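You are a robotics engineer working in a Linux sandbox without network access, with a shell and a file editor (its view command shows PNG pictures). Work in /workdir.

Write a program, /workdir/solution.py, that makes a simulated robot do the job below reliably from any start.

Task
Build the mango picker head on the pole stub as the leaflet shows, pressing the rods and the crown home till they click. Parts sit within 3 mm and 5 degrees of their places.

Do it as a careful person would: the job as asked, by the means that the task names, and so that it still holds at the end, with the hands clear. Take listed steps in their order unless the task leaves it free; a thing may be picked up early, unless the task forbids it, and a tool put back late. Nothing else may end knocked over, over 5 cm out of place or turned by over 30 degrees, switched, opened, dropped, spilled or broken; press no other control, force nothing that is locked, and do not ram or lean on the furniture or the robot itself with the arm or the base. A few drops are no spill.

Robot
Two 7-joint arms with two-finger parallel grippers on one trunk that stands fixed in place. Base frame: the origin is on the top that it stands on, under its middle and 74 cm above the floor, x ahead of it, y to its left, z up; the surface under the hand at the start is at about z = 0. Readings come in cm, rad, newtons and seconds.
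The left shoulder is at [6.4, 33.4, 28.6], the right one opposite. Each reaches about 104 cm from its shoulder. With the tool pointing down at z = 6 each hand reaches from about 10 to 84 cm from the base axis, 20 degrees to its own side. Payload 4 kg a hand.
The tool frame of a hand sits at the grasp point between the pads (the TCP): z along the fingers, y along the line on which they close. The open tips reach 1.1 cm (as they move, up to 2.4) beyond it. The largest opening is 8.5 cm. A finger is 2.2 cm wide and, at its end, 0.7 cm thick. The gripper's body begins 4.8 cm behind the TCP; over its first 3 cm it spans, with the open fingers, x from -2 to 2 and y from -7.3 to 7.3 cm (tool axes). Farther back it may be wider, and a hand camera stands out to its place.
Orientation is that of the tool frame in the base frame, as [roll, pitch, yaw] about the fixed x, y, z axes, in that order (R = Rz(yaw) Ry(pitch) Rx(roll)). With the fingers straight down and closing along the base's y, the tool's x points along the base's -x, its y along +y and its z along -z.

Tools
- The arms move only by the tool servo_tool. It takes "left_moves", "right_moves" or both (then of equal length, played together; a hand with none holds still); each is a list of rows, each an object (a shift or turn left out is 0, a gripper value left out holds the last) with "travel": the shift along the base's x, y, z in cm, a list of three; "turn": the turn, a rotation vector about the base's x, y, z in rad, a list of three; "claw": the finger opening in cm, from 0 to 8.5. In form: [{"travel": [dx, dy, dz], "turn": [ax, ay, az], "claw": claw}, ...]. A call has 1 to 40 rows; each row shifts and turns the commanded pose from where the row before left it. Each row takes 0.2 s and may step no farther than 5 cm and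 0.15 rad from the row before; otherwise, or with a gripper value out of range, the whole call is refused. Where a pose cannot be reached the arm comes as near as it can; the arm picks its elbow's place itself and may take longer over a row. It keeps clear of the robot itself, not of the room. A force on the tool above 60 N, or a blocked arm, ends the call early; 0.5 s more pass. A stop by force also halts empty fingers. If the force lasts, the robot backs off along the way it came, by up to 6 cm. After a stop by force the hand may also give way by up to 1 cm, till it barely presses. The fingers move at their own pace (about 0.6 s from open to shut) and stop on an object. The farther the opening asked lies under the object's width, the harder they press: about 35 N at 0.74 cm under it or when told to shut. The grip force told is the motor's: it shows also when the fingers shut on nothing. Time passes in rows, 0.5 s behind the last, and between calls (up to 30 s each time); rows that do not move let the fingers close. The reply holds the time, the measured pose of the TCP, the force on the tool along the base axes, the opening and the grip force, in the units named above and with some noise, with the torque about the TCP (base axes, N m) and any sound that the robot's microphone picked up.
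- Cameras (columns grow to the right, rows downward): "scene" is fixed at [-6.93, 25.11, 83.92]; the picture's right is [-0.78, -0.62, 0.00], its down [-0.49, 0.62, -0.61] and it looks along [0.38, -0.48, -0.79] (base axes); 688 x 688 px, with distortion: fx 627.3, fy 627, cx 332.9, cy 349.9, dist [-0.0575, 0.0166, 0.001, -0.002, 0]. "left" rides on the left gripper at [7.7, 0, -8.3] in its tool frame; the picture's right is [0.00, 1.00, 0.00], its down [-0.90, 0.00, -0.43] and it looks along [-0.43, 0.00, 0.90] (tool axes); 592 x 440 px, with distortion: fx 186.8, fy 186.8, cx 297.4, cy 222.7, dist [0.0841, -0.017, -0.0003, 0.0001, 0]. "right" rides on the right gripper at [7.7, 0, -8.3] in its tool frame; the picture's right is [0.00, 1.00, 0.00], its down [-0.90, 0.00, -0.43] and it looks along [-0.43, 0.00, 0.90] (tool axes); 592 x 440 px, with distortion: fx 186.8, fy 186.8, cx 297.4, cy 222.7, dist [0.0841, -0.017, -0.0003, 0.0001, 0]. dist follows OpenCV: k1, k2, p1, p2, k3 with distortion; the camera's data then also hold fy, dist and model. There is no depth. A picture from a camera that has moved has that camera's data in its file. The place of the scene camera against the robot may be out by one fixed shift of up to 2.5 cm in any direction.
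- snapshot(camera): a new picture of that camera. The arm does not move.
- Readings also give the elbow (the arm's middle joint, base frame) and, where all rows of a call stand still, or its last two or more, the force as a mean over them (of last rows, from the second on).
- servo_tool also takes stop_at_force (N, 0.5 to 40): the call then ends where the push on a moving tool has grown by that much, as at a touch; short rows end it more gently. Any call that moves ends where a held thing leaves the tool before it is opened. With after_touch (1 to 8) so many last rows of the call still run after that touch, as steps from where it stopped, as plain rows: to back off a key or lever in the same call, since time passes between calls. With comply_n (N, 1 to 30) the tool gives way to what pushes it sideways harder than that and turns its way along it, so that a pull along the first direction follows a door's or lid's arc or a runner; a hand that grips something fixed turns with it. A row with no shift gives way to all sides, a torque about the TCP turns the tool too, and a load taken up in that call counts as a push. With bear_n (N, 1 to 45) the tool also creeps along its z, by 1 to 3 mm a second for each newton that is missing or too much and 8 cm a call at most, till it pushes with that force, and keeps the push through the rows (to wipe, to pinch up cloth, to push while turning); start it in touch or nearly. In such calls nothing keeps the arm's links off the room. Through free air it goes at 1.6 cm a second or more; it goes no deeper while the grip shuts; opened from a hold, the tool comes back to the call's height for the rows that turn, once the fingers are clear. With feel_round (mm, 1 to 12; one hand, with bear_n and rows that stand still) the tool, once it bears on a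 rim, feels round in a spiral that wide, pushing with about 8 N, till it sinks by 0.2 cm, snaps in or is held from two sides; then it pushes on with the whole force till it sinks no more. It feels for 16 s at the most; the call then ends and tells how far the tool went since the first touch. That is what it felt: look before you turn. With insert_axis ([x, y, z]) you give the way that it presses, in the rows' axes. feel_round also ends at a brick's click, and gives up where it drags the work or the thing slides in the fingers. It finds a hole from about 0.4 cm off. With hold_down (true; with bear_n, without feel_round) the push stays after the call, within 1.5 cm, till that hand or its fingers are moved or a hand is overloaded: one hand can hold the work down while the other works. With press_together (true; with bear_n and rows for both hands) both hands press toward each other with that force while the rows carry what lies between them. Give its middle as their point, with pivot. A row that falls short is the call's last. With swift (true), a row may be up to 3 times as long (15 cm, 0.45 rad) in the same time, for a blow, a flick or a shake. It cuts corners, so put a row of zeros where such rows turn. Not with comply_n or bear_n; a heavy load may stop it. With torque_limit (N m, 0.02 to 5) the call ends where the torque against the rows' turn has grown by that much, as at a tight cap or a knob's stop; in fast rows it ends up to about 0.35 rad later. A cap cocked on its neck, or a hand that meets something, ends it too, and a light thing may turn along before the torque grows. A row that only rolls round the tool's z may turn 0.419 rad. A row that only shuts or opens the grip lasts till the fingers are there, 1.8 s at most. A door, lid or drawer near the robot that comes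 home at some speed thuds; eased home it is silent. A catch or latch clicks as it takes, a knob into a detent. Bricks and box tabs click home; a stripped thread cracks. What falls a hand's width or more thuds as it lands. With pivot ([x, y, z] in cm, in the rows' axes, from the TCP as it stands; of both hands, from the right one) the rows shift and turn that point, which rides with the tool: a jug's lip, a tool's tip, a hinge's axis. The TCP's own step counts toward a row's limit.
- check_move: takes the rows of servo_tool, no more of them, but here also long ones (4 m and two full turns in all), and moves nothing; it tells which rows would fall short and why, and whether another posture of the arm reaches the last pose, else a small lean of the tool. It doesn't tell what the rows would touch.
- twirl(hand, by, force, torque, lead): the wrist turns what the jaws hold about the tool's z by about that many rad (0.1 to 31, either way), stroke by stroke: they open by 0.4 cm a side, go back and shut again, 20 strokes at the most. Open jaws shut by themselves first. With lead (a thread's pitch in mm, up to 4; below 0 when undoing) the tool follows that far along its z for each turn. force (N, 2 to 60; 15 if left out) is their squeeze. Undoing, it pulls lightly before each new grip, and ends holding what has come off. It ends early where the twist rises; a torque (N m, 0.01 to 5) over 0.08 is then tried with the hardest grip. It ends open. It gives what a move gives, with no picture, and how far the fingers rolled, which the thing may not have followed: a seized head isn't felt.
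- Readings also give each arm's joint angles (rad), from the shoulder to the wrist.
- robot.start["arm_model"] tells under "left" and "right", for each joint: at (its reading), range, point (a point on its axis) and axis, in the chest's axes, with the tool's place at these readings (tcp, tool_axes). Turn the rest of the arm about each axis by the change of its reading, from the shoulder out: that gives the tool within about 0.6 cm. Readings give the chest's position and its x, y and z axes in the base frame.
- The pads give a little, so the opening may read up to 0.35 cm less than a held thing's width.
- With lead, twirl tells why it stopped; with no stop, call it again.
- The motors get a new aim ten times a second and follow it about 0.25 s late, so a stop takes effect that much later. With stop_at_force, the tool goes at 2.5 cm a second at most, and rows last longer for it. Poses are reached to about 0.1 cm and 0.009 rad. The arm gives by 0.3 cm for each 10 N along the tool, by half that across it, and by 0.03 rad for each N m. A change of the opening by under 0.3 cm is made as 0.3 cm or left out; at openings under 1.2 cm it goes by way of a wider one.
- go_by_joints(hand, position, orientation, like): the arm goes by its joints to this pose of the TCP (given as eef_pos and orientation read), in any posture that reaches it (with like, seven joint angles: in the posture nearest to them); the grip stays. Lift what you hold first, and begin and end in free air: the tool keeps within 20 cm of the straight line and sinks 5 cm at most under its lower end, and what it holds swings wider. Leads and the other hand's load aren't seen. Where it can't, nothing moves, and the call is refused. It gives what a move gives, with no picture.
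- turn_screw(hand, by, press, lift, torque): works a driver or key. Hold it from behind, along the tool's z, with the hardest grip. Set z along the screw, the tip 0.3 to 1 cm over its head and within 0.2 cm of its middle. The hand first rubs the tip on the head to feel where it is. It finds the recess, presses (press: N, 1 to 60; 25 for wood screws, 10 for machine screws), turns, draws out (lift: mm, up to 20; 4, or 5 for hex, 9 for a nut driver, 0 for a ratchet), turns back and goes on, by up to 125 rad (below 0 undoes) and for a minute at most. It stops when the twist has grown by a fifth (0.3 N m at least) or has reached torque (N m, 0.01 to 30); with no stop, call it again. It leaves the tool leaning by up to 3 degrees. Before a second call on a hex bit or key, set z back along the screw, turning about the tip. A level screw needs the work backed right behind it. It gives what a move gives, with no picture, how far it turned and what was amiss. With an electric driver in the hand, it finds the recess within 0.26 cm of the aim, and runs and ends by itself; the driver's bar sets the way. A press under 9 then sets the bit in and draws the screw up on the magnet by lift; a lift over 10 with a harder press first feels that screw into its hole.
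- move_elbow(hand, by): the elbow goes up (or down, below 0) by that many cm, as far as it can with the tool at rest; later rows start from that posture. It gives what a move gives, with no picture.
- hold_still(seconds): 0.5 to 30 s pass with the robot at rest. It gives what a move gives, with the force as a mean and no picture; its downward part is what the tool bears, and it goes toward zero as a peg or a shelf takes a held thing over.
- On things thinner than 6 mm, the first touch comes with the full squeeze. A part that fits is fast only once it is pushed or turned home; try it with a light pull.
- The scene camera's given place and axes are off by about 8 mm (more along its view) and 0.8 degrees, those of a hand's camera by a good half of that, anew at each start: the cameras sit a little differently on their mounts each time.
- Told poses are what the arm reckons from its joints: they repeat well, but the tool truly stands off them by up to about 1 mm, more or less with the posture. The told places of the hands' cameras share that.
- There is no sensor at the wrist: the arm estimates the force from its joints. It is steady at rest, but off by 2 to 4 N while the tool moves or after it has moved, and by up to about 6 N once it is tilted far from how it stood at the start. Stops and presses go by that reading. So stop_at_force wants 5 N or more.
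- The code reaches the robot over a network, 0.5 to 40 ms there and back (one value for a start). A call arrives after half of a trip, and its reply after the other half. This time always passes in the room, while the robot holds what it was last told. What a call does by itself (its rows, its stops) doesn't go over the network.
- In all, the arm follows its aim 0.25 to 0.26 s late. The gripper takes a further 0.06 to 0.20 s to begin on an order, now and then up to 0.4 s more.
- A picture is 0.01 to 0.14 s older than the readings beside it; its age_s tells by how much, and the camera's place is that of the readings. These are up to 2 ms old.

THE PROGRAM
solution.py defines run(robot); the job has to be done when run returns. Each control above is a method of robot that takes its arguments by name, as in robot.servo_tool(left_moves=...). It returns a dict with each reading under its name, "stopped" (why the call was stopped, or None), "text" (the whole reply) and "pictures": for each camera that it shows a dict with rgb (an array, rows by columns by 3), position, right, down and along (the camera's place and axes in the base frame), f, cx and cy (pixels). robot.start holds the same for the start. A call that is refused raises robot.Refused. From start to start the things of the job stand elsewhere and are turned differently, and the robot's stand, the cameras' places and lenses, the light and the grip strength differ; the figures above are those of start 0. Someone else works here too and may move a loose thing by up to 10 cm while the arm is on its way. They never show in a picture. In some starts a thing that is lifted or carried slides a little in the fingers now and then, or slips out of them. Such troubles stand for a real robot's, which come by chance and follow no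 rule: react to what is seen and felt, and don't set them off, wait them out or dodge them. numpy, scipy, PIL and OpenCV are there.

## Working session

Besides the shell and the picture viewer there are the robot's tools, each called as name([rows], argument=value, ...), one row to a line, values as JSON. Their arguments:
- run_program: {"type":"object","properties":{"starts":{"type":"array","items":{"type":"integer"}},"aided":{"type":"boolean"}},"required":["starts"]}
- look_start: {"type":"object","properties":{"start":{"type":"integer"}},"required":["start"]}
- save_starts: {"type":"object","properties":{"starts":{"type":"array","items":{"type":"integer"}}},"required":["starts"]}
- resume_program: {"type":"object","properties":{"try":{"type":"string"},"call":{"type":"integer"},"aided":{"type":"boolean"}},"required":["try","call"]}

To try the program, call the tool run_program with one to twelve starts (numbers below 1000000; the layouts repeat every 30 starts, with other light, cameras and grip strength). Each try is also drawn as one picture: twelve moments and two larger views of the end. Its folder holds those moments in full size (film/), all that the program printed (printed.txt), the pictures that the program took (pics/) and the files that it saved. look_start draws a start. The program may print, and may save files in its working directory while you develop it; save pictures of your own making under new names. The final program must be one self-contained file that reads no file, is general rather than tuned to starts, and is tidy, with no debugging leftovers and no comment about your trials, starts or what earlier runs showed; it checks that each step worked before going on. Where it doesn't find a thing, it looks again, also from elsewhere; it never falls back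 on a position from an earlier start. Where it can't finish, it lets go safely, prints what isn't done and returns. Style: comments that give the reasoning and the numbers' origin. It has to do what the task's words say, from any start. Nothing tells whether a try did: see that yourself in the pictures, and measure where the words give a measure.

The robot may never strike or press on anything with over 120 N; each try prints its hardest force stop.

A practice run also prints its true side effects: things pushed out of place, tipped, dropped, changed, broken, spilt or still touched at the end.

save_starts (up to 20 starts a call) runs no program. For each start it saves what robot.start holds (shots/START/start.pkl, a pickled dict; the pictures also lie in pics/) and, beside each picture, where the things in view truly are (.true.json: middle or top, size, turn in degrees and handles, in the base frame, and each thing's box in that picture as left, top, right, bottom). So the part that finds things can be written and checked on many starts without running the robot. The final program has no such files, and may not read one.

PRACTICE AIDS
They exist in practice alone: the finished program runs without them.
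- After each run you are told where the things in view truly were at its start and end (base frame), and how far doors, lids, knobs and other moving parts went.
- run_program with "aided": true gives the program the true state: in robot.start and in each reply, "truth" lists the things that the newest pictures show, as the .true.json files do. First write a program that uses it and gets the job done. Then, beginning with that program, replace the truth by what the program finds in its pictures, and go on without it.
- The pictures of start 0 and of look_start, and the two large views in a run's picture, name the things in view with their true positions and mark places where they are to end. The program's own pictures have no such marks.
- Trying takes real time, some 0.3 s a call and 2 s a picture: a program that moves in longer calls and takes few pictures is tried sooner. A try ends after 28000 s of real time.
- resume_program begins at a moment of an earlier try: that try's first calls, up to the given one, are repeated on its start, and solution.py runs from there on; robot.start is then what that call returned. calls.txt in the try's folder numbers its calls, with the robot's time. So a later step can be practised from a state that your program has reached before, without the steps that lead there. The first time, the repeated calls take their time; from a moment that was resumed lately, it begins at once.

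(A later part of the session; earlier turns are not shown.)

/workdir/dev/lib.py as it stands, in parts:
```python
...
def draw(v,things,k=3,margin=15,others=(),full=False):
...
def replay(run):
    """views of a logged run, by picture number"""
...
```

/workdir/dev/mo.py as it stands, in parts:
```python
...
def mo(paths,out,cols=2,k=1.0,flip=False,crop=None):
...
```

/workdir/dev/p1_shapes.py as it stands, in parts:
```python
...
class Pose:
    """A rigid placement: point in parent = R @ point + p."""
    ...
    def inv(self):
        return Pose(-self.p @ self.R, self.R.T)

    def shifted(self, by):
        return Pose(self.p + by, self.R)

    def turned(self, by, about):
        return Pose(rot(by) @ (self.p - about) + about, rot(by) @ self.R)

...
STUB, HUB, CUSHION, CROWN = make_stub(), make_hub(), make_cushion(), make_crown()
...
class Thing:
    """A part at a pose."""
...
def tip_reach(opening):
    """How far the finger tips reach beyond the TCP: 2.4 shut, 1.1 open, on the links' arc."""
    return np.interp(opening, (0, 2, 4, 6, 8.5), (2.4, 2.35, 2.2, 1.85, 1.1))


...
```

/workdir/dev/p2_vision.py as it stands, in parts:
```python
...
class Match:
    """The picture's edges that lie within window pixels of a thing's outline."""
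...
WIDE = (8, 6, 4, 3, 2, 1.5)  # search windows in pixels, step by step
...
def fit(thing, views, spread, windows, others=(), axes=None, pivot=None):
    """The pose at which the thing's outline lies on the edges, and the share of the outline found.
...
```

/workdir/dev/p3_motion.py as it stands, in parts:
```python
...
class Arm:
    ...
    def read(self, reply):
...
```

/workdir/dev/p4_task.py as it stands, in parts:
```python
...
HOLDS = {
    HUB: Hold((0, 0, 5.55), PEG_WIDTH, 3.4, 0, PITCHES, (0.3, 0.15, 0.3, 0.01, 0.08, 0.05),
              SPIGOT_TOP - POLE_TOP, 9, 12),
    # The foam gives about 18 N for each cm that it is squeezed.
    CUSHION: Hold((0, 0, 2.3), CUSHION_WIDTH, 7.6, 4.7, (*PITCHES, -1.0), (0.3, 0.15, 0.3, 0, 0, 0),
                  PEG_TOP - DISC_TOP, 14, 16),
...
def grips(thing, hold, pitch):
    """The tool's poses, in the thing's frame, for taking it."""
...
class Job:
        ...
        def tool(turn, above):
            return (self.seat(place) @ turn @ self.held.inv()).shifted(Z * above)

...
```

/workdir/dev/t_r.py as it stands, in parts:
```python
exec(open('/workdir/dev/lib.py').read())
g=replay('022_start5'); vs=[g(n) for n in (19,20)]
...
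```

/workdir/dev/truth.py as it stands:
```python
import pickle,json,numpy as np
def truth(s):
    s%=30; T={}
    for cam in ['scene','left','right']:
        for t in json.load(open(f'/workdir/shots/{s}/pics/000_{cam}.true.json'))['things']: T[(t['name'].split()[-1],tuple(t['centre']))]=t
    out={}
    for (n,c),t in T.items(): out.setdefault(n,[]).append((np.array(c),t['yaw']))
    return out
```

```bash
cd /workdir; awk '/> fit_part crown/{f=1} f' runs/025_start139/log.txt | grep -v "PIC" | cut -c1-200 | sed 's/el\[.*q7 [-0-9.]*//' | head -120
```

```text
> fit_part crown  #237
> take crown  #237
> choose crown  #237
  chose left pitch 0.0
   #238 t457 l servo 1 {'claw': 2.4} p[32.99, 7.54, 24.79] F[0.0, -0.8, -0.5] w2.36/0.1   
   #239 t462 l servo 20  p[35.26, 41.07, 11.78] F[-0.7, -0.3, 2.3] w2.36/0.0   
> refresh  crown #240
  fit crown q0.71 [33.38, 36.89, -0.0] yaw 2.2 lean 0.0 moved [0.3, -0.14, 0.0]
   #241 t462 l servo 1  p[35.62, 40.98, 11.74] F[-1.4, -0.3, 0.5] w2.36/0.1   
> refresh  crown #242
  fit crown q0.70 [33.36, 36.87, -0.0] yaw 2.2 lean 0.0 moved [-0.02, -0.01, 0.0]
   #243 t463 l servo 1  p[35.6, 40.98, 11.74] F[-1.5, -0.3, 0.5] w2.36/0.1   
   #244 t469 l servo 24 {'stop_at_force': 8} p[35.55, 40.93, 4.55] F[0.3, -0.1, 1.6] w2.36/0.0   
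   #245 t470 l servo 1 {'claw': 0.0} p[35.54, 40.93, 4.56] F[0.2, -0.2, 1.6] w0.8/27.5   
   #246 t470 l servo 2  p[35.55, 41.01, 6.43] F[0.0, -0.7, 0.2] w0.8/28.1   
> set_in  #246
   #247 t477 l servo 26  p[28.77, 9.59, 33.8] F[-1.3, -0.9, 0.6] w0.8/27.7   
  fit crown q0.18 [28.6, 5.27, 28.93] yaw 29.4 lean 1.3 moved [-0.19, 0.31, -0.33]
  TROUBLE in set_in: the crown is not in the fingers as it was taken
Mishap with the crown: the crown is not in the fingers as it was taken
> recover  #248
   #249 t478 l servo 2  p[28.82, 9.55, 35.97] F[-0.1, 0.8, 0.1] w0.8/27.9   
> set_in  #249
   #250 t481 l servo 10  p[24.85, 7.2, 33.79] F[1.0, -1.5, 0.9] w0.8/27.3   
  fit crown q0.21 [28.48, 4.89, 28.93] yaw 89.0 lean 1.6 moved [-0.37, -0.02, -0.3]
  TROUBLE in set_in: the crown is not in the fingers as it was taken
Mishap with the crown: the crown is not in the fingers as it was taken
> recover  #251
   #252 t482 l servo 2  p[24.84, 7.24, 35.86] F[0.5, -0.5, -0.1] w0.8/27.5   
> put_back  #252
  fit crown q0.20 [28.46, 4.94, 30.97] yaw 89.3 lean 1.5 moved [-0.38, -0.01, -0.34]
   #254 t488 l servo 25  p[31.48, 39.98, 15.64] F[-0.3, -0.6, 1.7] w0.8/28.5   
   #255 t494 l servo 40 {'stop_at_force': 8} p[31.41, 40.04, 11.59] F[-0.4, 0.7, 1.4] w0.8/27.5   STOP stopped in row 23 (left hand): the force on the tool chang
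> let_go  #255
   #256 t495 l servo 1 {'claw': 1.95} p[31.41, 40.04, 11.59] F[-0.4, 0.6, 1.4] w1.99/0.1   
   #257 t496 l servo 5  p[31.43, 39.9, 18.7] F[-1.0, 0.5, -0.6] w1.99/0.0   
> search crown #257
   #258 t498 l servo 9  p[31.38, 39.99, 32.08] F[-0.1, 0.1, 1.3] w1.99/0.0   
   #259 t503 l servo 21  p[33.66, 29.21, 32.03] F[-0.5, 0.1, 0.5] w1.99/0.0   
   #261 t506 l servo 8  p[36.63, 27.79, 32.04] F[-0.8, -0.2, 0.6] w1.99/0.0   
   #263 t509 l servo 13  p[36.75, 22.18, 32.03] F[-0.2, 0.6, 1.0] w1.99/0.0   
   #265 t512 l servo 12  p[31.32, 21.18, 32.08] F[2.2, -0.2, 0.6] w1.99/0.1   
> refresh  crown #266
  fallen crown in 4 6.7s: [27.68, 43.68, 0.0] yaw 4.0 lean 0.0
    cands 13 [(0.59, [27.7, 43.7, 3.2], 1), (0.42, [27.5, 44.7, -0.6], 153), (0.39, [27.2, 43.7, -0.6], 161), (0.38, [28.5, 42.6, 2.7], 43), (0.37, [26.9, 44.4, 1.0], 137), (0.36, [27.4, 43.8, 1.7], 1
found crown: ([27.7, 43.7, 3.4], 0) 
> take crown  #266
> choose crown  #266
  chose left pitch 0.0
   #267 t520 l servo 1 {'claw': 2.4} p[31.32, 21.17, 32.06] F[2.3, -0.3, 0.8] w2.39/0.0   
   #268 t524 l servo 18  p[29.72, 47.83, 11.79] F[1.0, -0.2, 2.7] w2.39/0.1   
> refresh  crown #269
  fit crown q0.74 [27.98, 43.72, 0.0] yaw 4.1 lean 0.0 moved [0.3, 0.04, 0.0]
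   #270 t525 l servo 1  p[30.01, 47.86, 11.81] F[0.3, -0.2, 1.1] w2.39/0.0   
> refresh  crown #271
  fit crown q0.70 [28.04, 43.7, 0.0] yaw 4.1 lean 0.0 moved [0.06, -0.01, 0.0]
   #272 t526 l servo 1  p[30.19, 47.86, 11.82] F[0.3, 0.0, 0.9] w2.39/0.0   
   #273 t532 l servo 24 {'stop_at_force': 8} p[30.11, 47.89, 4.6] F[-0.3, -0.2, 2.0] w2.39/0.0   
   #274 t533 l servo 1 {'claw': 0.0} p[30.1, 47.89, 4.6] F[-0.3, -0.3, 2.2] w0.8/27.6   
   #275 t534 l servo 2  p[30.15, 47.89, 6.62] F[0.3, -0.2, 0.8] w0.8/28.3   
> set_in  #275
   #276 t542 l servo 32  p[32.9, 7.27, 33.9] F[1.0, -0.4, 1.3] w0.8/27.8   
  fit crown q0.72 [28.73, 5.03, 29.36] yaw -28.5 lean 0.8 moved [-0.14, 0.11, 0.07]
  fit hub q0.77 [28.72, 5.11, 4.97] yaw 90.4 lean 0.2 moved [-0.1, -0.06, 0.03]
   #278 t544 l servo 6  p[33.03, 7.24, 25.97] F[-0.8, -1.6, 1.7] w0.8/28.2   
  fit crown q0.71 [28.88, 5.05, 21.38] yaw -29.4 lean 0.3 moved [-0.01, -0.03, 0.01]
  fit hub q0.74 [28.78, 5.12, 5.0] yaw 90.4 lean 0.1 moved [-0.04, -0.05, 0.07]
   #280 t544 l servo 1  p[33.04, 7.26, 26.02] F[-1.0, -1.3, 1.7] w0.8/27.9   
   #281 t550 l servo 24 {'stop_at_force': 9} p[33.0, 7.25, 23.63] F[-0.9, -0.2, 1.4] w0.8/27.8   
> press   #281
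   #282 t551 l servo 2  p[32.98, 7.25, 23.57] F[-1.0, 0.3, 4.2] w0.8/28.0   
   #283 t552 l servo 2  p[33.07, 7.22, 23.52] F[-0.9, 1.0, 7.9] w0.8/27.5   
   #284 t552 l servo 1  p[33.01, 7.26, 23.6] F[-0.7, -0.6, 2.4] w0.8/27.9   
   #285 t553 l servo 1 {'stop_at_force': 8} p[33.0, 7.26, 23.59] F[0.0, -0.7, 1.6] w0.8/27.5   
> let_go  #285
   #286 t554 l servo 1 {'claw': 1.95} p[33.0, 7.26, 23.58] F[0.1, -0.8, 1.3] w1.96/0.0   
   #287 t556 l servo 5  p[33.0, 7.32, 30.68] F[0.2, 0.3, 0.8] w1.96/0.1   
> see_home crown   #287
  fit hub q0.72 [28.8, 5.13, 4.96] yaw 90.0 lean 0.1 moved [-0.02, -0.03, 0.03]
  fit crown q0.77 [28.84, 5.08, 19.04] yaw 30.4 lean 0.7 moved [0.03, -0.03, 0.03]
> press_on crown  #288
   #289 t557 l servo 1 {'claw': 8.5} p[33.01, 7.31, 30.66] F[-0.1, 0.3, 0.3] w8.51/0.0   
   #290 t558 l servo 4  p[28.87, 5.1, 27.93] F[-0.1, -0.2, 1.5] w8.51/0.1   
   #291 t562 l servo 17 {'stop_at_force': 8} p[28.9, 5.09, 22.77] F[-0.2, -0.4, 1.7] w8.51/0.0   
> press   #291
   #292 t563 l servo 2  p[28.91, 5.06, 22.62] F[0.0, -0.3, 1.5] w8.51/0.1   
   #293 t564 l servo 2  p[28.91, 5.11, 22.38] F[-0.4, -0.8, 2.0] w8.51/0.1   
   #294 t565 l servo 2  p[28.92, 5.09, 22.16] F[-0.1, -1.1, 1.4] w8.51/0.1   
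   #295 t566 l servo 2  p[28.9, 5.11, 22.05] F[-0.1, -0.7, 1.6] w8.51/0.0   
   #296 t567 l servo 2  p[28.89, 5.09, 21.82] F[-0.7, -0.4, 2.3] w8.51/0.1   
   #297 t568 l servo 2  p[28.93, 5.1, 21.71] F[-1.0, -0.3, 5.0] w8.51/0.1   
   #298 t569 l servo 2  p[28.94, 5.08, 21.69] F[-1.3, 0.4, 9.3] w8.57/0.2   
   #299 t570 l servo 2  p[28.94, 5.06, 21.66] F[-1.1, 0.3, 13.6] w8.57/1.0   
   #300 t571 l servo 2  p[28.95, 5.07, 21.59] F[-1.3, 2.8, 15.1] w8.57/0.9  {'heard': 'snap'} 
   #301 t572 l servo 2  p[28.94, 5.09, 21.6] F[-0.1, 0.6, 2.1] w8.51/0.3   
   #302 t573 l servo 6  p[28.86, 5.12, 29.25] F[0.0, -1.4, 1.0] w8.51/0.1   
  fit hub q0.69 [28.76, 5.19, 5.0] yaw 90.0 lean 0.1 moved [-0.06, 0.02, 0.06]
  fit crown q0.72 [28.82, 5.19, 18.86] yaw 90.4 lean 0.5 moved [0.01, 0.07, 0.1]
The picker head is built; the six rods and the crown clicked.
> withdraw  #303
   #304 t574 l servo 2  p[28.86, 5.07, 32.04] F[-0.4, -1.0, -0.5] w8.51/0.1   
   #305 t582 l servo 33  p[36.12, 15.96, 40.03] F[0.7, -2.3, 1.1] w8.51/0.1   
```

View /workdir/runs/025_start139/film.png

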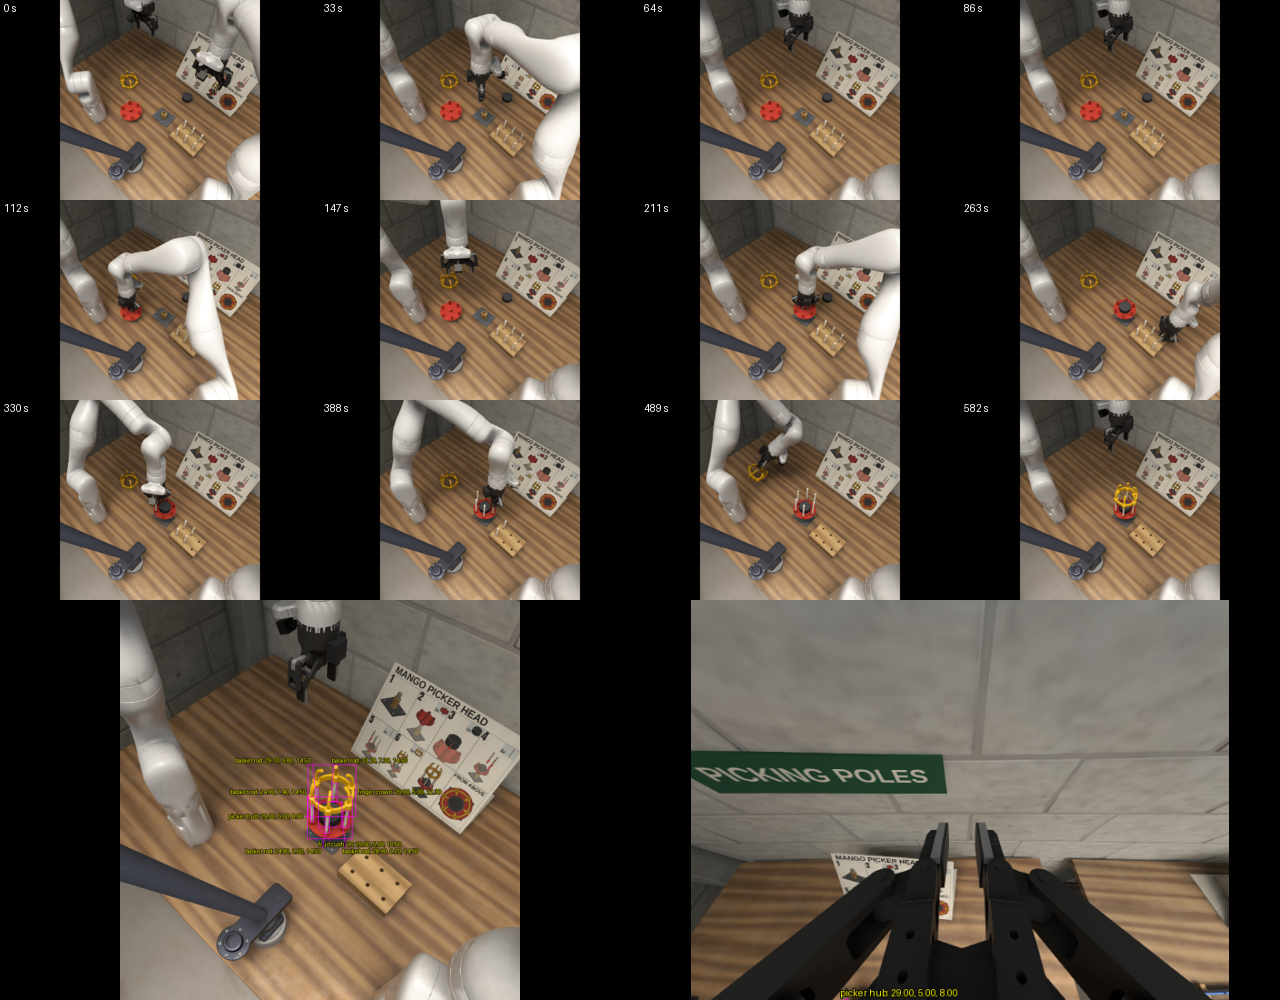

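```bash
cd /workdir; awk '/> fit_part crown/{f=1} f' runs/025_start139/log.txt | grep "PIC" | cut -c1-120 | head -8; ls runs/025_start139/pics | tail -45 | grep png | tr '\n' ' '; cat dev/mo.py; ls runs/025_start139 runs/025_start139/film
```

```text
  PIC 52 #240 left w 2.36 mount [-0.0838, -0.0233, -1.0988, 0.0118, 0.0098, -0.008] tool [35.26, 41.07, 11.78] [1.6228, 
  PIC 53 #242 left w 2.36 mount [-0.0838, -0.0233, -1.0988, 0.0118, 0.0098, -0.008] tool [35.62, 40.98, 11.74] [1.6236, 
  PIC 54 #248 left w 0.8 mount [-0.0838, -0.0233, -1.0988, 0.0118, 0.0098, -0.008] tool [28.77, 9.59, 33.8] [2.2323, -2.
  PIC 55 #251 left w 0.8 mount [-0.0838, -0.0233, -1.0988, 0.0118, 0.0098, -0.008] tool [24.85, 7.2, 33.79] [-3.0379, 0.
  PIC 56 #253 left w 0.8 mount [-0.0838, -0.0233, -1.0988, 0.0118, 0.0098, -0.008] tool [24.84, 7.24, 35.86] [-3.0379, 0
  PIC 57 #260 left w 1.99 mount [-0.0838, -0.0233, -1.0988, 0.0118, 0.0098, -0.008] tool [33.66, 29.21, 32.03] [-2.2796,
  PIC 58 #262 left w 1.99 mount [-0.0838, -0.0233, -1.0988, 0.0118, 0.0098, -0.008] tool [36.63, 27.79, 32.04] [-2.9403,
  PIC 59 #264 left w 1.99 mount [-0.0838, -0.0233, -1.0988, 0.0118, 0.0098, -0.008] tool [36.75, 22.18, 32.03] [-2.9521,
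231_left.png 233_left.png 240_left.png 250_left.png 253_left.png 255_left.png 262_left.png 273_left.png 277_left.png 279_left.png 285_left.png 288_left.png 290_left.png 298_left.png 300_left.png 302_left.png 304_left.png 308_left.png 310_left.png 316_left.png 318_left.png 328_left.png 343_left.png import sys, cv2, numpy as np
from PIL import Image
def mo(paths,out,cols=2,k=1.0,flip=False,crop=None):
    ims=[]
    for p in paths:
        im=np.array(Image.open(p).convert('RGB')) if isinstance(p,str) else p
        if crop: im=im[crop[1]:crop[3],crop[0]:crop[2]]
        if flip: im=im[::-1,::-1]
        ims.append(cv2.resize(np.ascontiguousarray(im),None,fx=k,fy=k,interpolation=cv2.INTER_CUBIC if k>=1 else cv2.INTER_AREA))
    h=max(i.shape[0] for i in ims); w=max(i.shape[1] for i in ims)
    ims=[np.pad(i,((0,h-i.shape[0]),(0,w-i.shape[1]),(0,0))) for i in ims]
    while len(ims)%cols: ims.append(ims[0]*0)
    Image.fromarray(np.vstack([np.hstack(ims[i:i+cols]) for i in range(0,len(ims),cols)])).save(out)
import pickle
def pk(p):
    r=pickle.load(open(p,'rb')); return list(r['pictures'].values())[0]['rgb']
runs/025_start139:
calls.txt
film
film.png
log.txt
pics
printed.txt
solution.py

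runs/025_start139/film:
00_0s.png
01_33s.png
02_64s.png
03_86s.png
04_112s.png
05_147s.png
06_211s.png
07_263s.png
08_330s.png
09_388s.png
10_489s.png
11_582s.png
```

```bash
cd /workdir; python3 -c "
import sys; sys.path.insert(0,'dev')
from mo import mo
p='runs/025_start139/'
mo([p+'pics/285_left.png',p+'pics/288_left.png',p+'pics/316_left.png',p+'film/10_489s.png'],'dev/a.png',2,1.0)"; ls runs/025_start139/pics | grep png | tail -14
```

```text
279_left.png
285_left.png
288_left.png
290_left.png
298_left.png
300_left.png
302_left.png
304_left.png
308_left.png
310_left.png
316_left.png
318_left.png
328_left.png
343_left.png
```

View /workdir/dev/a.png

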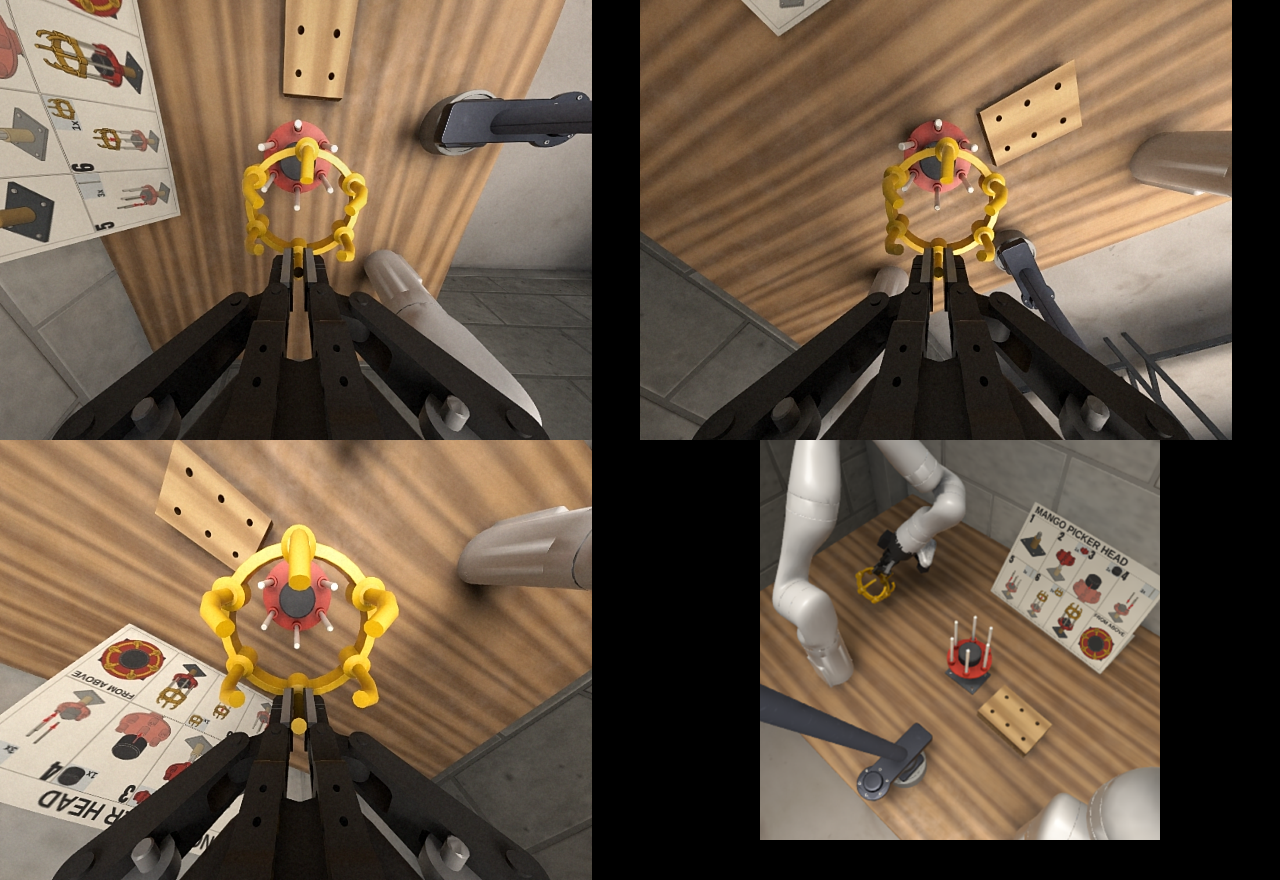

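```bash
cd /workdir; grep -c "Mishap" runs/0{1[0-9],2[0-9]}_*/log.txt | grep -v ":0" | tr '\n' ' '; echo; grep -B3 "TROUBLE in set_in: the .* is not in the fingers" runs/*/log.txt | grep "PIC\|fit" | cut -c1-150; cat dev/lib.py
```

```text
runs/016_start11/log.txt:2 runs/016_start17/log.txt:6 runs/016_start29/log.txt:6 runs/016_start7/log.txt:3 runs/018_start0/log.txt:4 runs/018_start1/log.txt:3 runs/018_start2/log.txt:2 runs/018_start29/log.txt:6 runs/018_start3/log.txt:12 runs/018_start4/log.txt:5 runs/018_start5/log.txt:6 runs/018_start6/log.txt:3 runs/019_start0/log.txt:2 runs/019_start29/log.txt:7 runs/019_start5/log.txt:6 runs/019_start8/log.txt:2 runs/021_start0/log.txt:7 runs/021_start13/log.txt:6 runs/021_start29/log.txt:5 runs/021_start5/log.txt:7 runs/022_start0/log.txt:10 runs/022_start13/log.txt:7 runs/022_start5/log.txt:10 runs/022_start7/log.txt:9 runs/023_start0/log.txt:10 runs/023_start13/log.txt:11 runs/023_start5/log.txt:2 runs/023_start7/log.txt:5 runs/024_start0/log.txt:4 runs/024_start13/log.txt:2 runs/025_start139/log.txt:3 
runs/013_start11/log.txt-  PIC 46 #238 left w 0.76 mount [-0.1225, 0.1395, -1.352, -0.0038, -0.0021, 0.0074] tool [33.86, -10.24, 26.43] [2.2277, -2.2
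runs/013_start11/log.txt-  fit crown q0.11 [33.83, -14.77, 21.49] yaw 30.3 lean 1.6 moved [-0.05, 0.2, -0.38] | err [-0.58, -6.16, 4.54] dyaw -9.7 til
runs/015_start7/log.txt-  PIC 31 #104 left w 0.81 mount [0.2442, 0.5447, 0.0209, -0.0002, 0.0019, 0.0045] tool [29.73, 2.48, 22.7] [-3.0341, -0.7957, 
runs/015_start7/log.txt-  fit rod q0.32 [29.68, 2.5, 12.3] yaw 74.7 lean 0.4 moved [-0.0, -0.08, 0.03] | err [-0.18, -0.12, -0.0] dyaw -0.0 tilt 1 z [
runs/018_start4/log.txt-  PIC 65 #289 left w 0.41 mount [0.2489, 0.1619, 0.5145, 0.0048, 0.0043, -0.0031] tool [29.81, 7.26, 33.9] [3.0308, -0.7949, -
runs/018_start4/log.txt-  fit crown q0.11 [33.93, 5.21, 29.43] yaw 31.8 lean 0.7 moved [0.03, 0.19, 0.11] | err [3.25, -1.93, 1.08] dyaw -4.2 tilt 24 
runs/018_start4/log.txt-  PIC 66 #292 left w 0.41 mount [0.2489, 0.1619, 0.5145, 0.0048, 0.0043, -0.0031] tool [29.95, 2.51, 33.86] [3.0331, 0.8182, 0
runs/018_start4/log.txt-  fit crown q0.11 [34.08, 5.1, 29.27] yaw 88.9 lean 1.9 moved [0.13, 0.16, -0.02] | err [3.62, 1.8, 1.02] dyaw -6.1 tilt 24 z 
runs/021_start5/log.txt-  PIC 54 #223 right w 5.37 mount [-0.1232, -0.1783, -0.5936, 0.0049, -0.0104, 0.0031] tool [34.13, -5.16, 16.17] [3.0288, 0.80
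runs/021_start5/log.txt-  fit cushion q0.20 [33.8, -5.21, 13.01] yaw -150.2 lean 0.5 moved [-0.31, -0.11, -0.0] | err [0.18, 0.2, -0.74] dyaw -0.0 til
runs/021_start5/log.txt-  PIC 55 #226 right w 5.37 mount [-0.1232, -0.1783, -0.5936, 0.0049, -0.0104, 0.0031] tool [34.12, -5.01, 16.11] [2.2259, 2.21
runs/021_start5/log.txt-  fit cushion q0.21 [33.96, -5.32, 12.92] yaw -90.3 lean 0.3 moved [-0.08, -0.31, -0.03] | err [-0.14, 0.27, -0.73] dyaw 0.0 t
runs/022_start5/log.txt-  PIC 50 #183 right w 5.55 mount [-0.1143, -0.0795, -0.649, 0.0067, -0.0112, 0.004] tool [33.98, -5.08, 16.06] [3.0331, 0.8069
runs/022_start5/log.txt-  fit cushion q0.23 [33.87, -5.2, 12.56] yaw -150.2 lean 0.1 moved [-0.1, -0.12, -0.29] | err [-0.14, -0.1, -1.19] dyaw 0.0 ti
runs/022_start5/log.txt-  PIC 51 #186 right w 5.55 mount [-0.1143, -0.0795, -0.649, 0.0067, -0.0112, 0.004] tool [33.95, -5.06, 15.98] [2.2249, 2.2164
runs/022_start5/log.txt-  fit cushion q0.21 [33.97, -5.18, 12.49] yaw -90.2 lean 0.1 moved [0.02, -0.1, -0.28] | err [0.06, -0.08, -1.16] dyaw 0.0 til
runs/022_start5/log.txt-  PIC 64 #241 right w 5.37 mount [-0.1143, -0.0795, -0.649, 0.0067, -0.0112, 0.004] tool [34.1, -4.91, 16.1] [-3.0309, 0.8209,
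runs/022_start5/log.txt-  fit cushion q0.21 [33.98, -4.92, 12.84] yaw 149.7 lean 0.1 moved [-0.04, 0.07, -0.04] | err [-0.02, -0.02, -1.01] dyaw 0.0 t
runs/022_start5/log.txt-  PIC 65 #244 right w 5.37 mount [-0.1143, -0.0795, -0.649, 0.0067, -0.0112, 0.004] tool [33.77, -5.09, 16.08] [-0.8194, -3.02
runs/022_start5/log.txt-  fit cushion q0.17 [33.87, -5.23, 12.75] yaw -30.3 lean 0.2 moved [0.03, -0.23, -0.12] | err [-0.02, -0.13, -1.1] dyaw 0.0 ti
runs/023_start7/log.txt-  PIC 32 #120 right w 5.43 mount [0.2637, 0.0875, -0.0034, 0.0005, -0.0012, -0.001] tool [33.12, 5.26, 15.61] [0.6287, 2.3267,
runs/023_start7/log.txt-  fit cushion q0.23 [33.55, 4.87, 12.9] yaw -30.3 lean 0.2 moved [-0.15, -0.07, 0.15] | err [-0.44, 0.16, 0.25] dyaw 0.0 tilt 
runs/023_start7/log.txt-  PIC 33 #123 right w 5.43 mount [0.2637, 0.0875, -0.0034, 0.0005, -0.0012, -0.001] tool [34.45, 4.59, 15.63] [-2.6614, 0.7175
runs/023_start7/log.txt-  fit cushion q0.12 [33.89, 4.86, 12.61] yaw 149.8 lean 0.1 moved [0.03, -0.07, -0.16] | err [0.39, -0.25, -0.14] dyaw 0.0 til
runs/025_start139/log.txt-  PIC 54 #248 left w 0.8 mount [-0.0838, -0.0233, -1.0988, 0.0118, 0.0098, -0.008] tool [28.77, 9.59, 33.8] [2.2323, -2.2061
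runs/025_start139/log.txt-  fit crown q0.18 [28.6, 5.27, 28.93] yaw 29.4 lean 1.3 moved [-0.19, 0.31, -0.33]
runs/025_start139/log.txt-  PIC 55 #251 left w 0.8 mount [-0.0838, -0.0233, -1.0988, 0.0118, 0.0098, -0.008] tool [24.85, 7.2, 33.79] [-3.0379, 0.7935
runs/025_start139/log.txt-  fit crown q0.21 [28.48, 4.89, 28.93] yaw 89.0 lean 1.6 moved [-0.37, -0.02, -0.3]
import sys,pickle,json,glob,time; sys.path.insert(0,'/workdir/dev')
import os
for _n in ('p1_shapes','p2_vision','p3_motion','p4_task'):
    if os.path.exists(f'/workdir/dev/{_n}.py'): exec(compile(open(f'/workdir/dev/{_n}.py').read(),_n,'exec'))
from truth import truth
from mo import mo,pk
from PIL import Image
np.set_printoptions(precision=3,suppress=True,linewidth=160)
def tool_of(pic):
    R=Rotation.from_matrix(np.c_[pic['right'],pic['down'],pic['along']]).as_matrix()
    C=np.c_[[0,1,0],unit(np.array([-.9023,0,-.4311])),unit(np.array([-.4311,0,.9023]))]
    Rt=R@C.T; return Pose(np.array(pic['position'])-Rt@[7.68,0,-8.37],Rt)
def view_of(pic,cam,w=8.5):
    v=View(pic,cam,tool_of(pic),w); v.rgb=pic['rgb']; return v
def load(png,cam,w=8.5):
    pic=json.load(open(png[:-4]+'.json')); pic['rgb']=np.array(Image.open(png).convert('RGB')); return view_of(pic,cam,w)
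def draw(v,things,k=3,margin=15,others=(),full=False):
    uv=[];wt=[]
    for t in things:
        m=Match(v,t,1.5,others); uv.append(v.project(t.pose(m.local))); wt.append(m.weights)
    uv=np.vstack(uv); wt=np.concatenate(wt)
    if len(uv)==0 or full: lo,hi=np.array([0,0]),v.size
    else: lo=np.maximum(uv.min(0)-margin,0).astype(int); hi=(uv.max(0)+margin).astype(int)
    im=cv2.resize(v.rgb[lo[1]:hi[1],lo[0]:hi[0]],None,fx=k,fy=k,interpolation=cv2.INTER_CUBIC)
    for a,w in zip(uv,wt): cv2.circle(im,tuple(np.round(((a-lo+.5)*k-.5)).astype(int).tolist()),1,(0,255,0) if w>.2 else (0,120,255),-1)
    return im
import re
def replay(run):
    """views of a logged run, by picture number"""
    out={}; files=sorted(glob.glob(f'/workdir/runs/{run}/pics/*.png')); files=[f for f in files if not os.path.basename(f).startswith('000_')]
    logs=[l for l in open(f'/workdir/runs/{run}/log.txt') if l.startswith('  PIC')]
    woods={}
    def get(n):
        l=logs[n-1]; m=re.match(r'  PIC (\d+) #\d+ (\w+) w ([\d.-]+) mount (\[.*?\]) tool (\[.*?\]) (\[.*?\])',l)
        cam=Camera(); cam.mount=np.array(eval(m[4])); f=files[n-1]; assert m[2] in f,(f,l)
        if m[2] not in woods:
            c0=Camera(); load([x for x in files if m[2] in x][0],c0).colours; woods[m[2]]=c0.wood
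        cam.wood=woods[m[2]]
        pic=json.load(open(f[:-4]+'.json')); pic['rgb']=np.array(Image.open(f).convert('RGB'))
        v=View(pic,cam,Pose(eval(m[5]),rot(eval(m[6]))),float(m[3])); v.rgb=pic['rgb']; v.file=f
        return v
    return get
```

```bash
cd /workdir; cat > dev/t_sl.py <<'EOF'
exec(open('/workdir/dev/lib.py').read())
ims=[]
for run,n in (('013_start11',46),('018_start4',65),('018_start4',66),('025_start139',54),('025_start139',55),('025_start139',63)):
    v=replay(run)(n); hold=HOLDS[CROWN]
    held=grips(Thing(CROWN,Pose()),hold,0)[0].inv()
    t=time.time(); res=[]
    P=Z*(tip_reach(hold.width)-1)
    for s in (0,1.2,2.4,3.3):
        for a in np.arange(0,1.7,0.2):
            g=held.shifted(-s*held.axis).turned(Y*a,P)
            pose,q=fit(Thing(CROWN,v.tool@g),[v],(0.7,0.15,0.7,0.03,0.12,0.05),WIDE,axes=v.tool.R,pivot=v.tool(P))
            h=v.tool.inv()@pose
            res.append((q,s,a,h,Match(v,Thing(CROWN,pose),1.5).visible.mean()))
    res.sort(key=lambda r:-r[0])
    print(run,n,round(time.time()-t,1))
    for q,s,a,h,vis in res[:5]: print('   ',round(q,2),s,round(a,1),'pad pt',h.inv()(P),'lean',round((v.tool@h).lean,2),'vis',round(vis,2))
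    ims.append(draw(v,[Thing(CROWN,v.tool@res[0][3])],k=2,full=True)[100:700,300:900])
mo(ims,'dev/a.png',3,0.7)
EOF
OMP_NUM_THREADS=1 python3 dev/t_sl.py
```

```text
013_start11 46 2.1
    0.17 3.3 0.0 pad pt [4.645 0.052 6.596] lean 0.04 vis 0.65
    0.15 1.2 0.0 pad pt [4.618 0.025 4.936] lean 0.03 vis 0.63
    0.15 1.2 1.2 pad pt [ 4.726 -0.12   4.52 ] lean 1.22 vis 0.18
    0.15 2.4 0.0 pad pt [4.674 0.108 5.921] lean 0.02 vis 0.66
    0.14 0 1.2 pad pt [4.518 0.084 3.042] lean 1.19 vis 0.31
018_start4 65 2.2
    0.14 2.4 0.0 pad pt [4.754 0.083 5.75 ] lean 0.1 vis 0.6
    0.13 1.2 1.4 pad pt [4.654 0.139 4.6  ] lean 1.41 vis 0.33
    0.13 0 1.2 pad pt [ 4.666 -0.079  3.501] lean 1.23 vis 0.27
    0.13 1.2 0.0 pad pt [4.564 0.058 4.363] lean 0.01 vis 0.62
    0.13 0 0.6 pad pt [4.725 0.037 3.319] lean 0.61 vis 0.54
018_start4 66 2.2
    0.15 0 1.6 pad pt [4.617 0.004 3.191] lean 1.6 vis 0.24
    0.14 2.4 0.0 pad pt [ 4.696 -0.205  5.758] lean 0.11 vis 0.59
    0.14 1.2 1.6 pad pt [4.7   0.065 4.562] lean 1.61 vis 0.29
    0.14 0 1.4 pad pt [4.702 0.096 3.402] lean 1.41 vis 0.32
    0.12 1.2 0.0 pad pt [ 4.547 -0.049  4.793] lean 0.04 vis 0.63
025_start139 54 2.3
    0.21 2.4 0.0 pad pt [ 4.481 -0.013  5.863] lean 0.03 vis 0.64
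    0.19 1.2 0.0 pad pt [ 4.48  -0.065  4.579] lean 0.04 vis 0.63
    0.18 0 0.0 pad pt [ 4.481 -0.136  3.321] lean 0.06 vis 0.62
    0.16 2.4 0.2 pad pt [ 4.41  -0.157  6.132] lean 0.23 vis 0.7
    0.16 3.3 0.0 pad pt [ 4.667 -0.175  6.87 ] lean 0.04 vis 0.64
025_start139 55 2.3
    0.22 2.4 0.0 pad pt [ 4.664 -0.025  5.513] lean 0.07 vis 0.63
    0.2 1.2 0.0 pad pt [4.551 0.014 4.864] lean 0.07 vis 0.62
    0.19 0 1.6 pad pt [ 4.641 -0.043  3.474] lean 1.64 vis 0.31
    0.18 2.4 0.2 pad pt [ 4.699 -0.038  5.821] lean 0.21 vis 0.71
    0.17 3.3 0.0 pad pt [ 4.741 -0.051  6.804] lean 0.07 vis 0.62
025_start139 63 2.7
    0.73 0 0.0 pad pt [ 4.692 -0.24   3.211] lean 0.01 vis 0.65
    0.33 1.2 0.0 pad pt [ 4.761 -0.258  4.524] lean 0.04 vis 0.65
    0.29 2.4 0.0 pad pt [ 4.787 -0.14   5.523] lean 0.04 vis 0.66
    0.26 0 0.2 pad pt [ 4.626 -0.191  2.963] lean 0.16 vis 0.66
    0.24 3.3 0.0 pad pt [ 4.734 -0.119  6.074] lean 0.03 vis 0.66
```

View /workdir/dev/a.png

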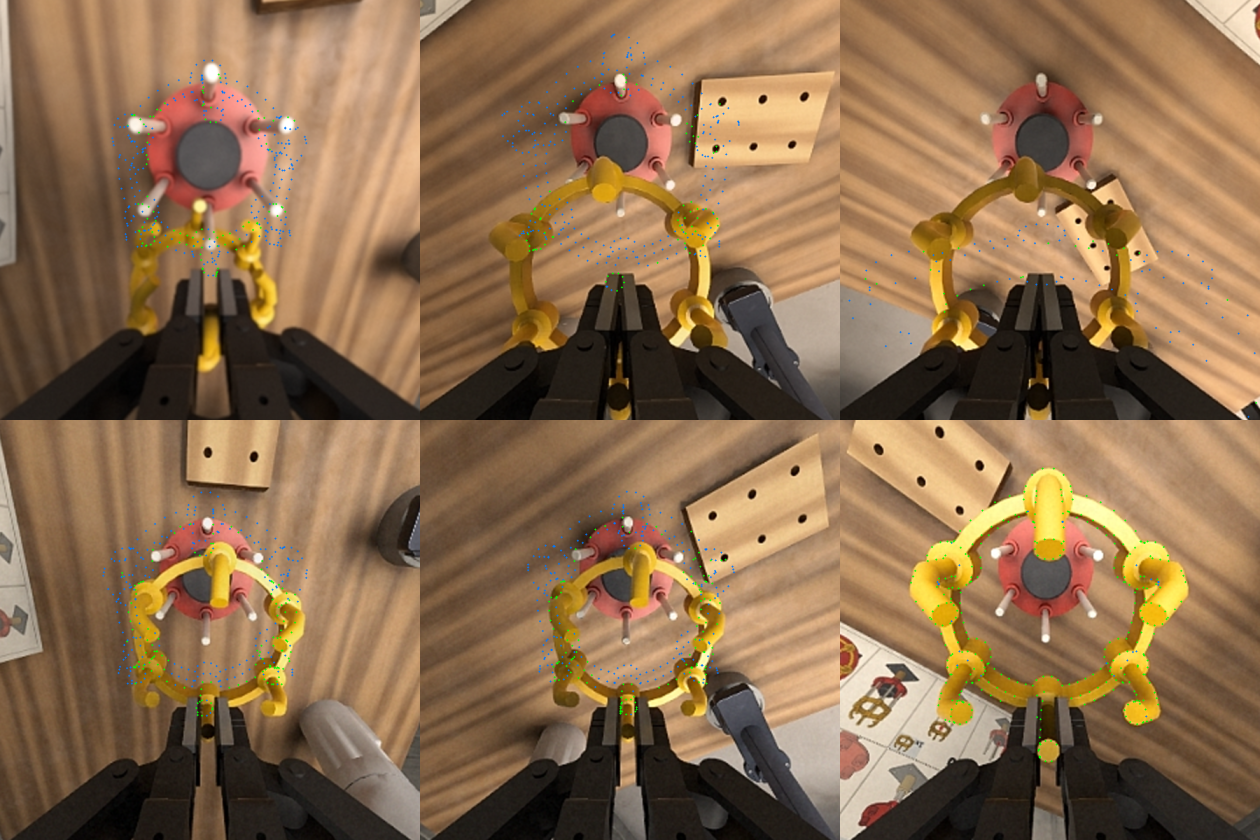

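```bash
cd /workdir; sed -i 's/for a in np.arange(0,1.7,0.2)/for a in -np.arange(0,2.1,0.2)/; s/for q,s,a,h,vis in res\[:5\]/for q,s,a,h,vis in res[:4]/' dev/t_sl.py; OMP_NUM_THREADS=1 python3 dev/t_sl.py
```

```text
013_start11 46 4.9
    0.41 3.3 -1.8 pad pt [2.996 0.087 6.386] lean 1.76 vis 0.19
    0.36 3.3 -2.0 pad pt [4.371 0.025 6.523] lean 2.04 vis 0.11
    0.35 1.2 -2.0 pad pt [4.578 0.054 4.305] lean 1.99 vis 0.21
    0.35 2.4 -1.6 pad pt [3.896 0.062 4.91 ] lean 1.64 vis 0.34
018_start4 65 4.9
    0.28 3.3 -2.0 pad pt [ 3.936 -0.099  6.729] lean 2.0 vis 0.12
    0.21 3.3 -1.0 pad pt [4.398 0.15  6.445] lean 0.96 vis 0.57
    0.21 0 -2.0 pad pt [ 3.79  -0.034  3.192] lean 1.97 vis 0.32
    0.21 1.2 -1.4 pad pt [4.302 0.069 4.329] lean 1.32 vis 0.53
018_start4 66 5.0
    0.31 3.3 -2.0 pad pt [ 3.65 -0.09  6.52] lean 1.94 vis 0.14
    0.24 3.3 -1.0 pad pt [4.611 0.303 6.516] lean 0.97 vis 0.58
    0.24 0 -1.6 pad pt [4.898 0.093 3.43 ] lean 1.62 vis 0.52
    0.23 2.4 -1.2 pad pt [4.087 0.213 5.545] lean 1.09 vis 0.54
025_start139 54 5.3
    0.42 3.3 -1.8 pad pt [ 3.712 -0.148  6.144] lean 1.75 vis 0.22
    0.35 2.4 -2.0 pad pt [ 4.278 -0.011  5.657] lean 2.0 vis 0.18
    0.33 3.3 -2.0 pad pt [ 5.729 -0.051  6.368] lean 2.03 vis 0.15
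    0.33 1.2 -2.0 pad pt [4.736 0.065 4.124] lean 2.11 vis 0.21
025_start139 55 5.3
    0.38 1.2 -2.0 pad pt [ 3.303 -0.061  4.07 ] lean 2.11 vis 0.19
    0.34 3.3 -1.8 pad pt [4.432 0.08  6.23 ] lean 1.77 vis 0.23
    0.34 2.4 -2.0 pad pt [4.198 0.013 5.774] lean 1.92 vis 0.18
    0.33 2.4 -0.4 pad pt [ 4.64  -0.039  6.261] lean 0.36 vis 0.57
025_start139 63 5.1
    0.73 0 -0.0 pad pt [ 4.692 -0.24   3.211] lean 0.01 vis 0.65
    0.38 3.3 -2.0 pad pt [ 5.658 -0.026  6.469] lean 2.04 vis 0.15
    0.35 2.4 -2.0 pad pt [ 3.638 -0.049  5.828] lean 2.04 vis 0.18
    0.33 1.2 -0.0 pad pt [ 4.761 -0.258  4.524] lean 0.04 vis 0.65
```

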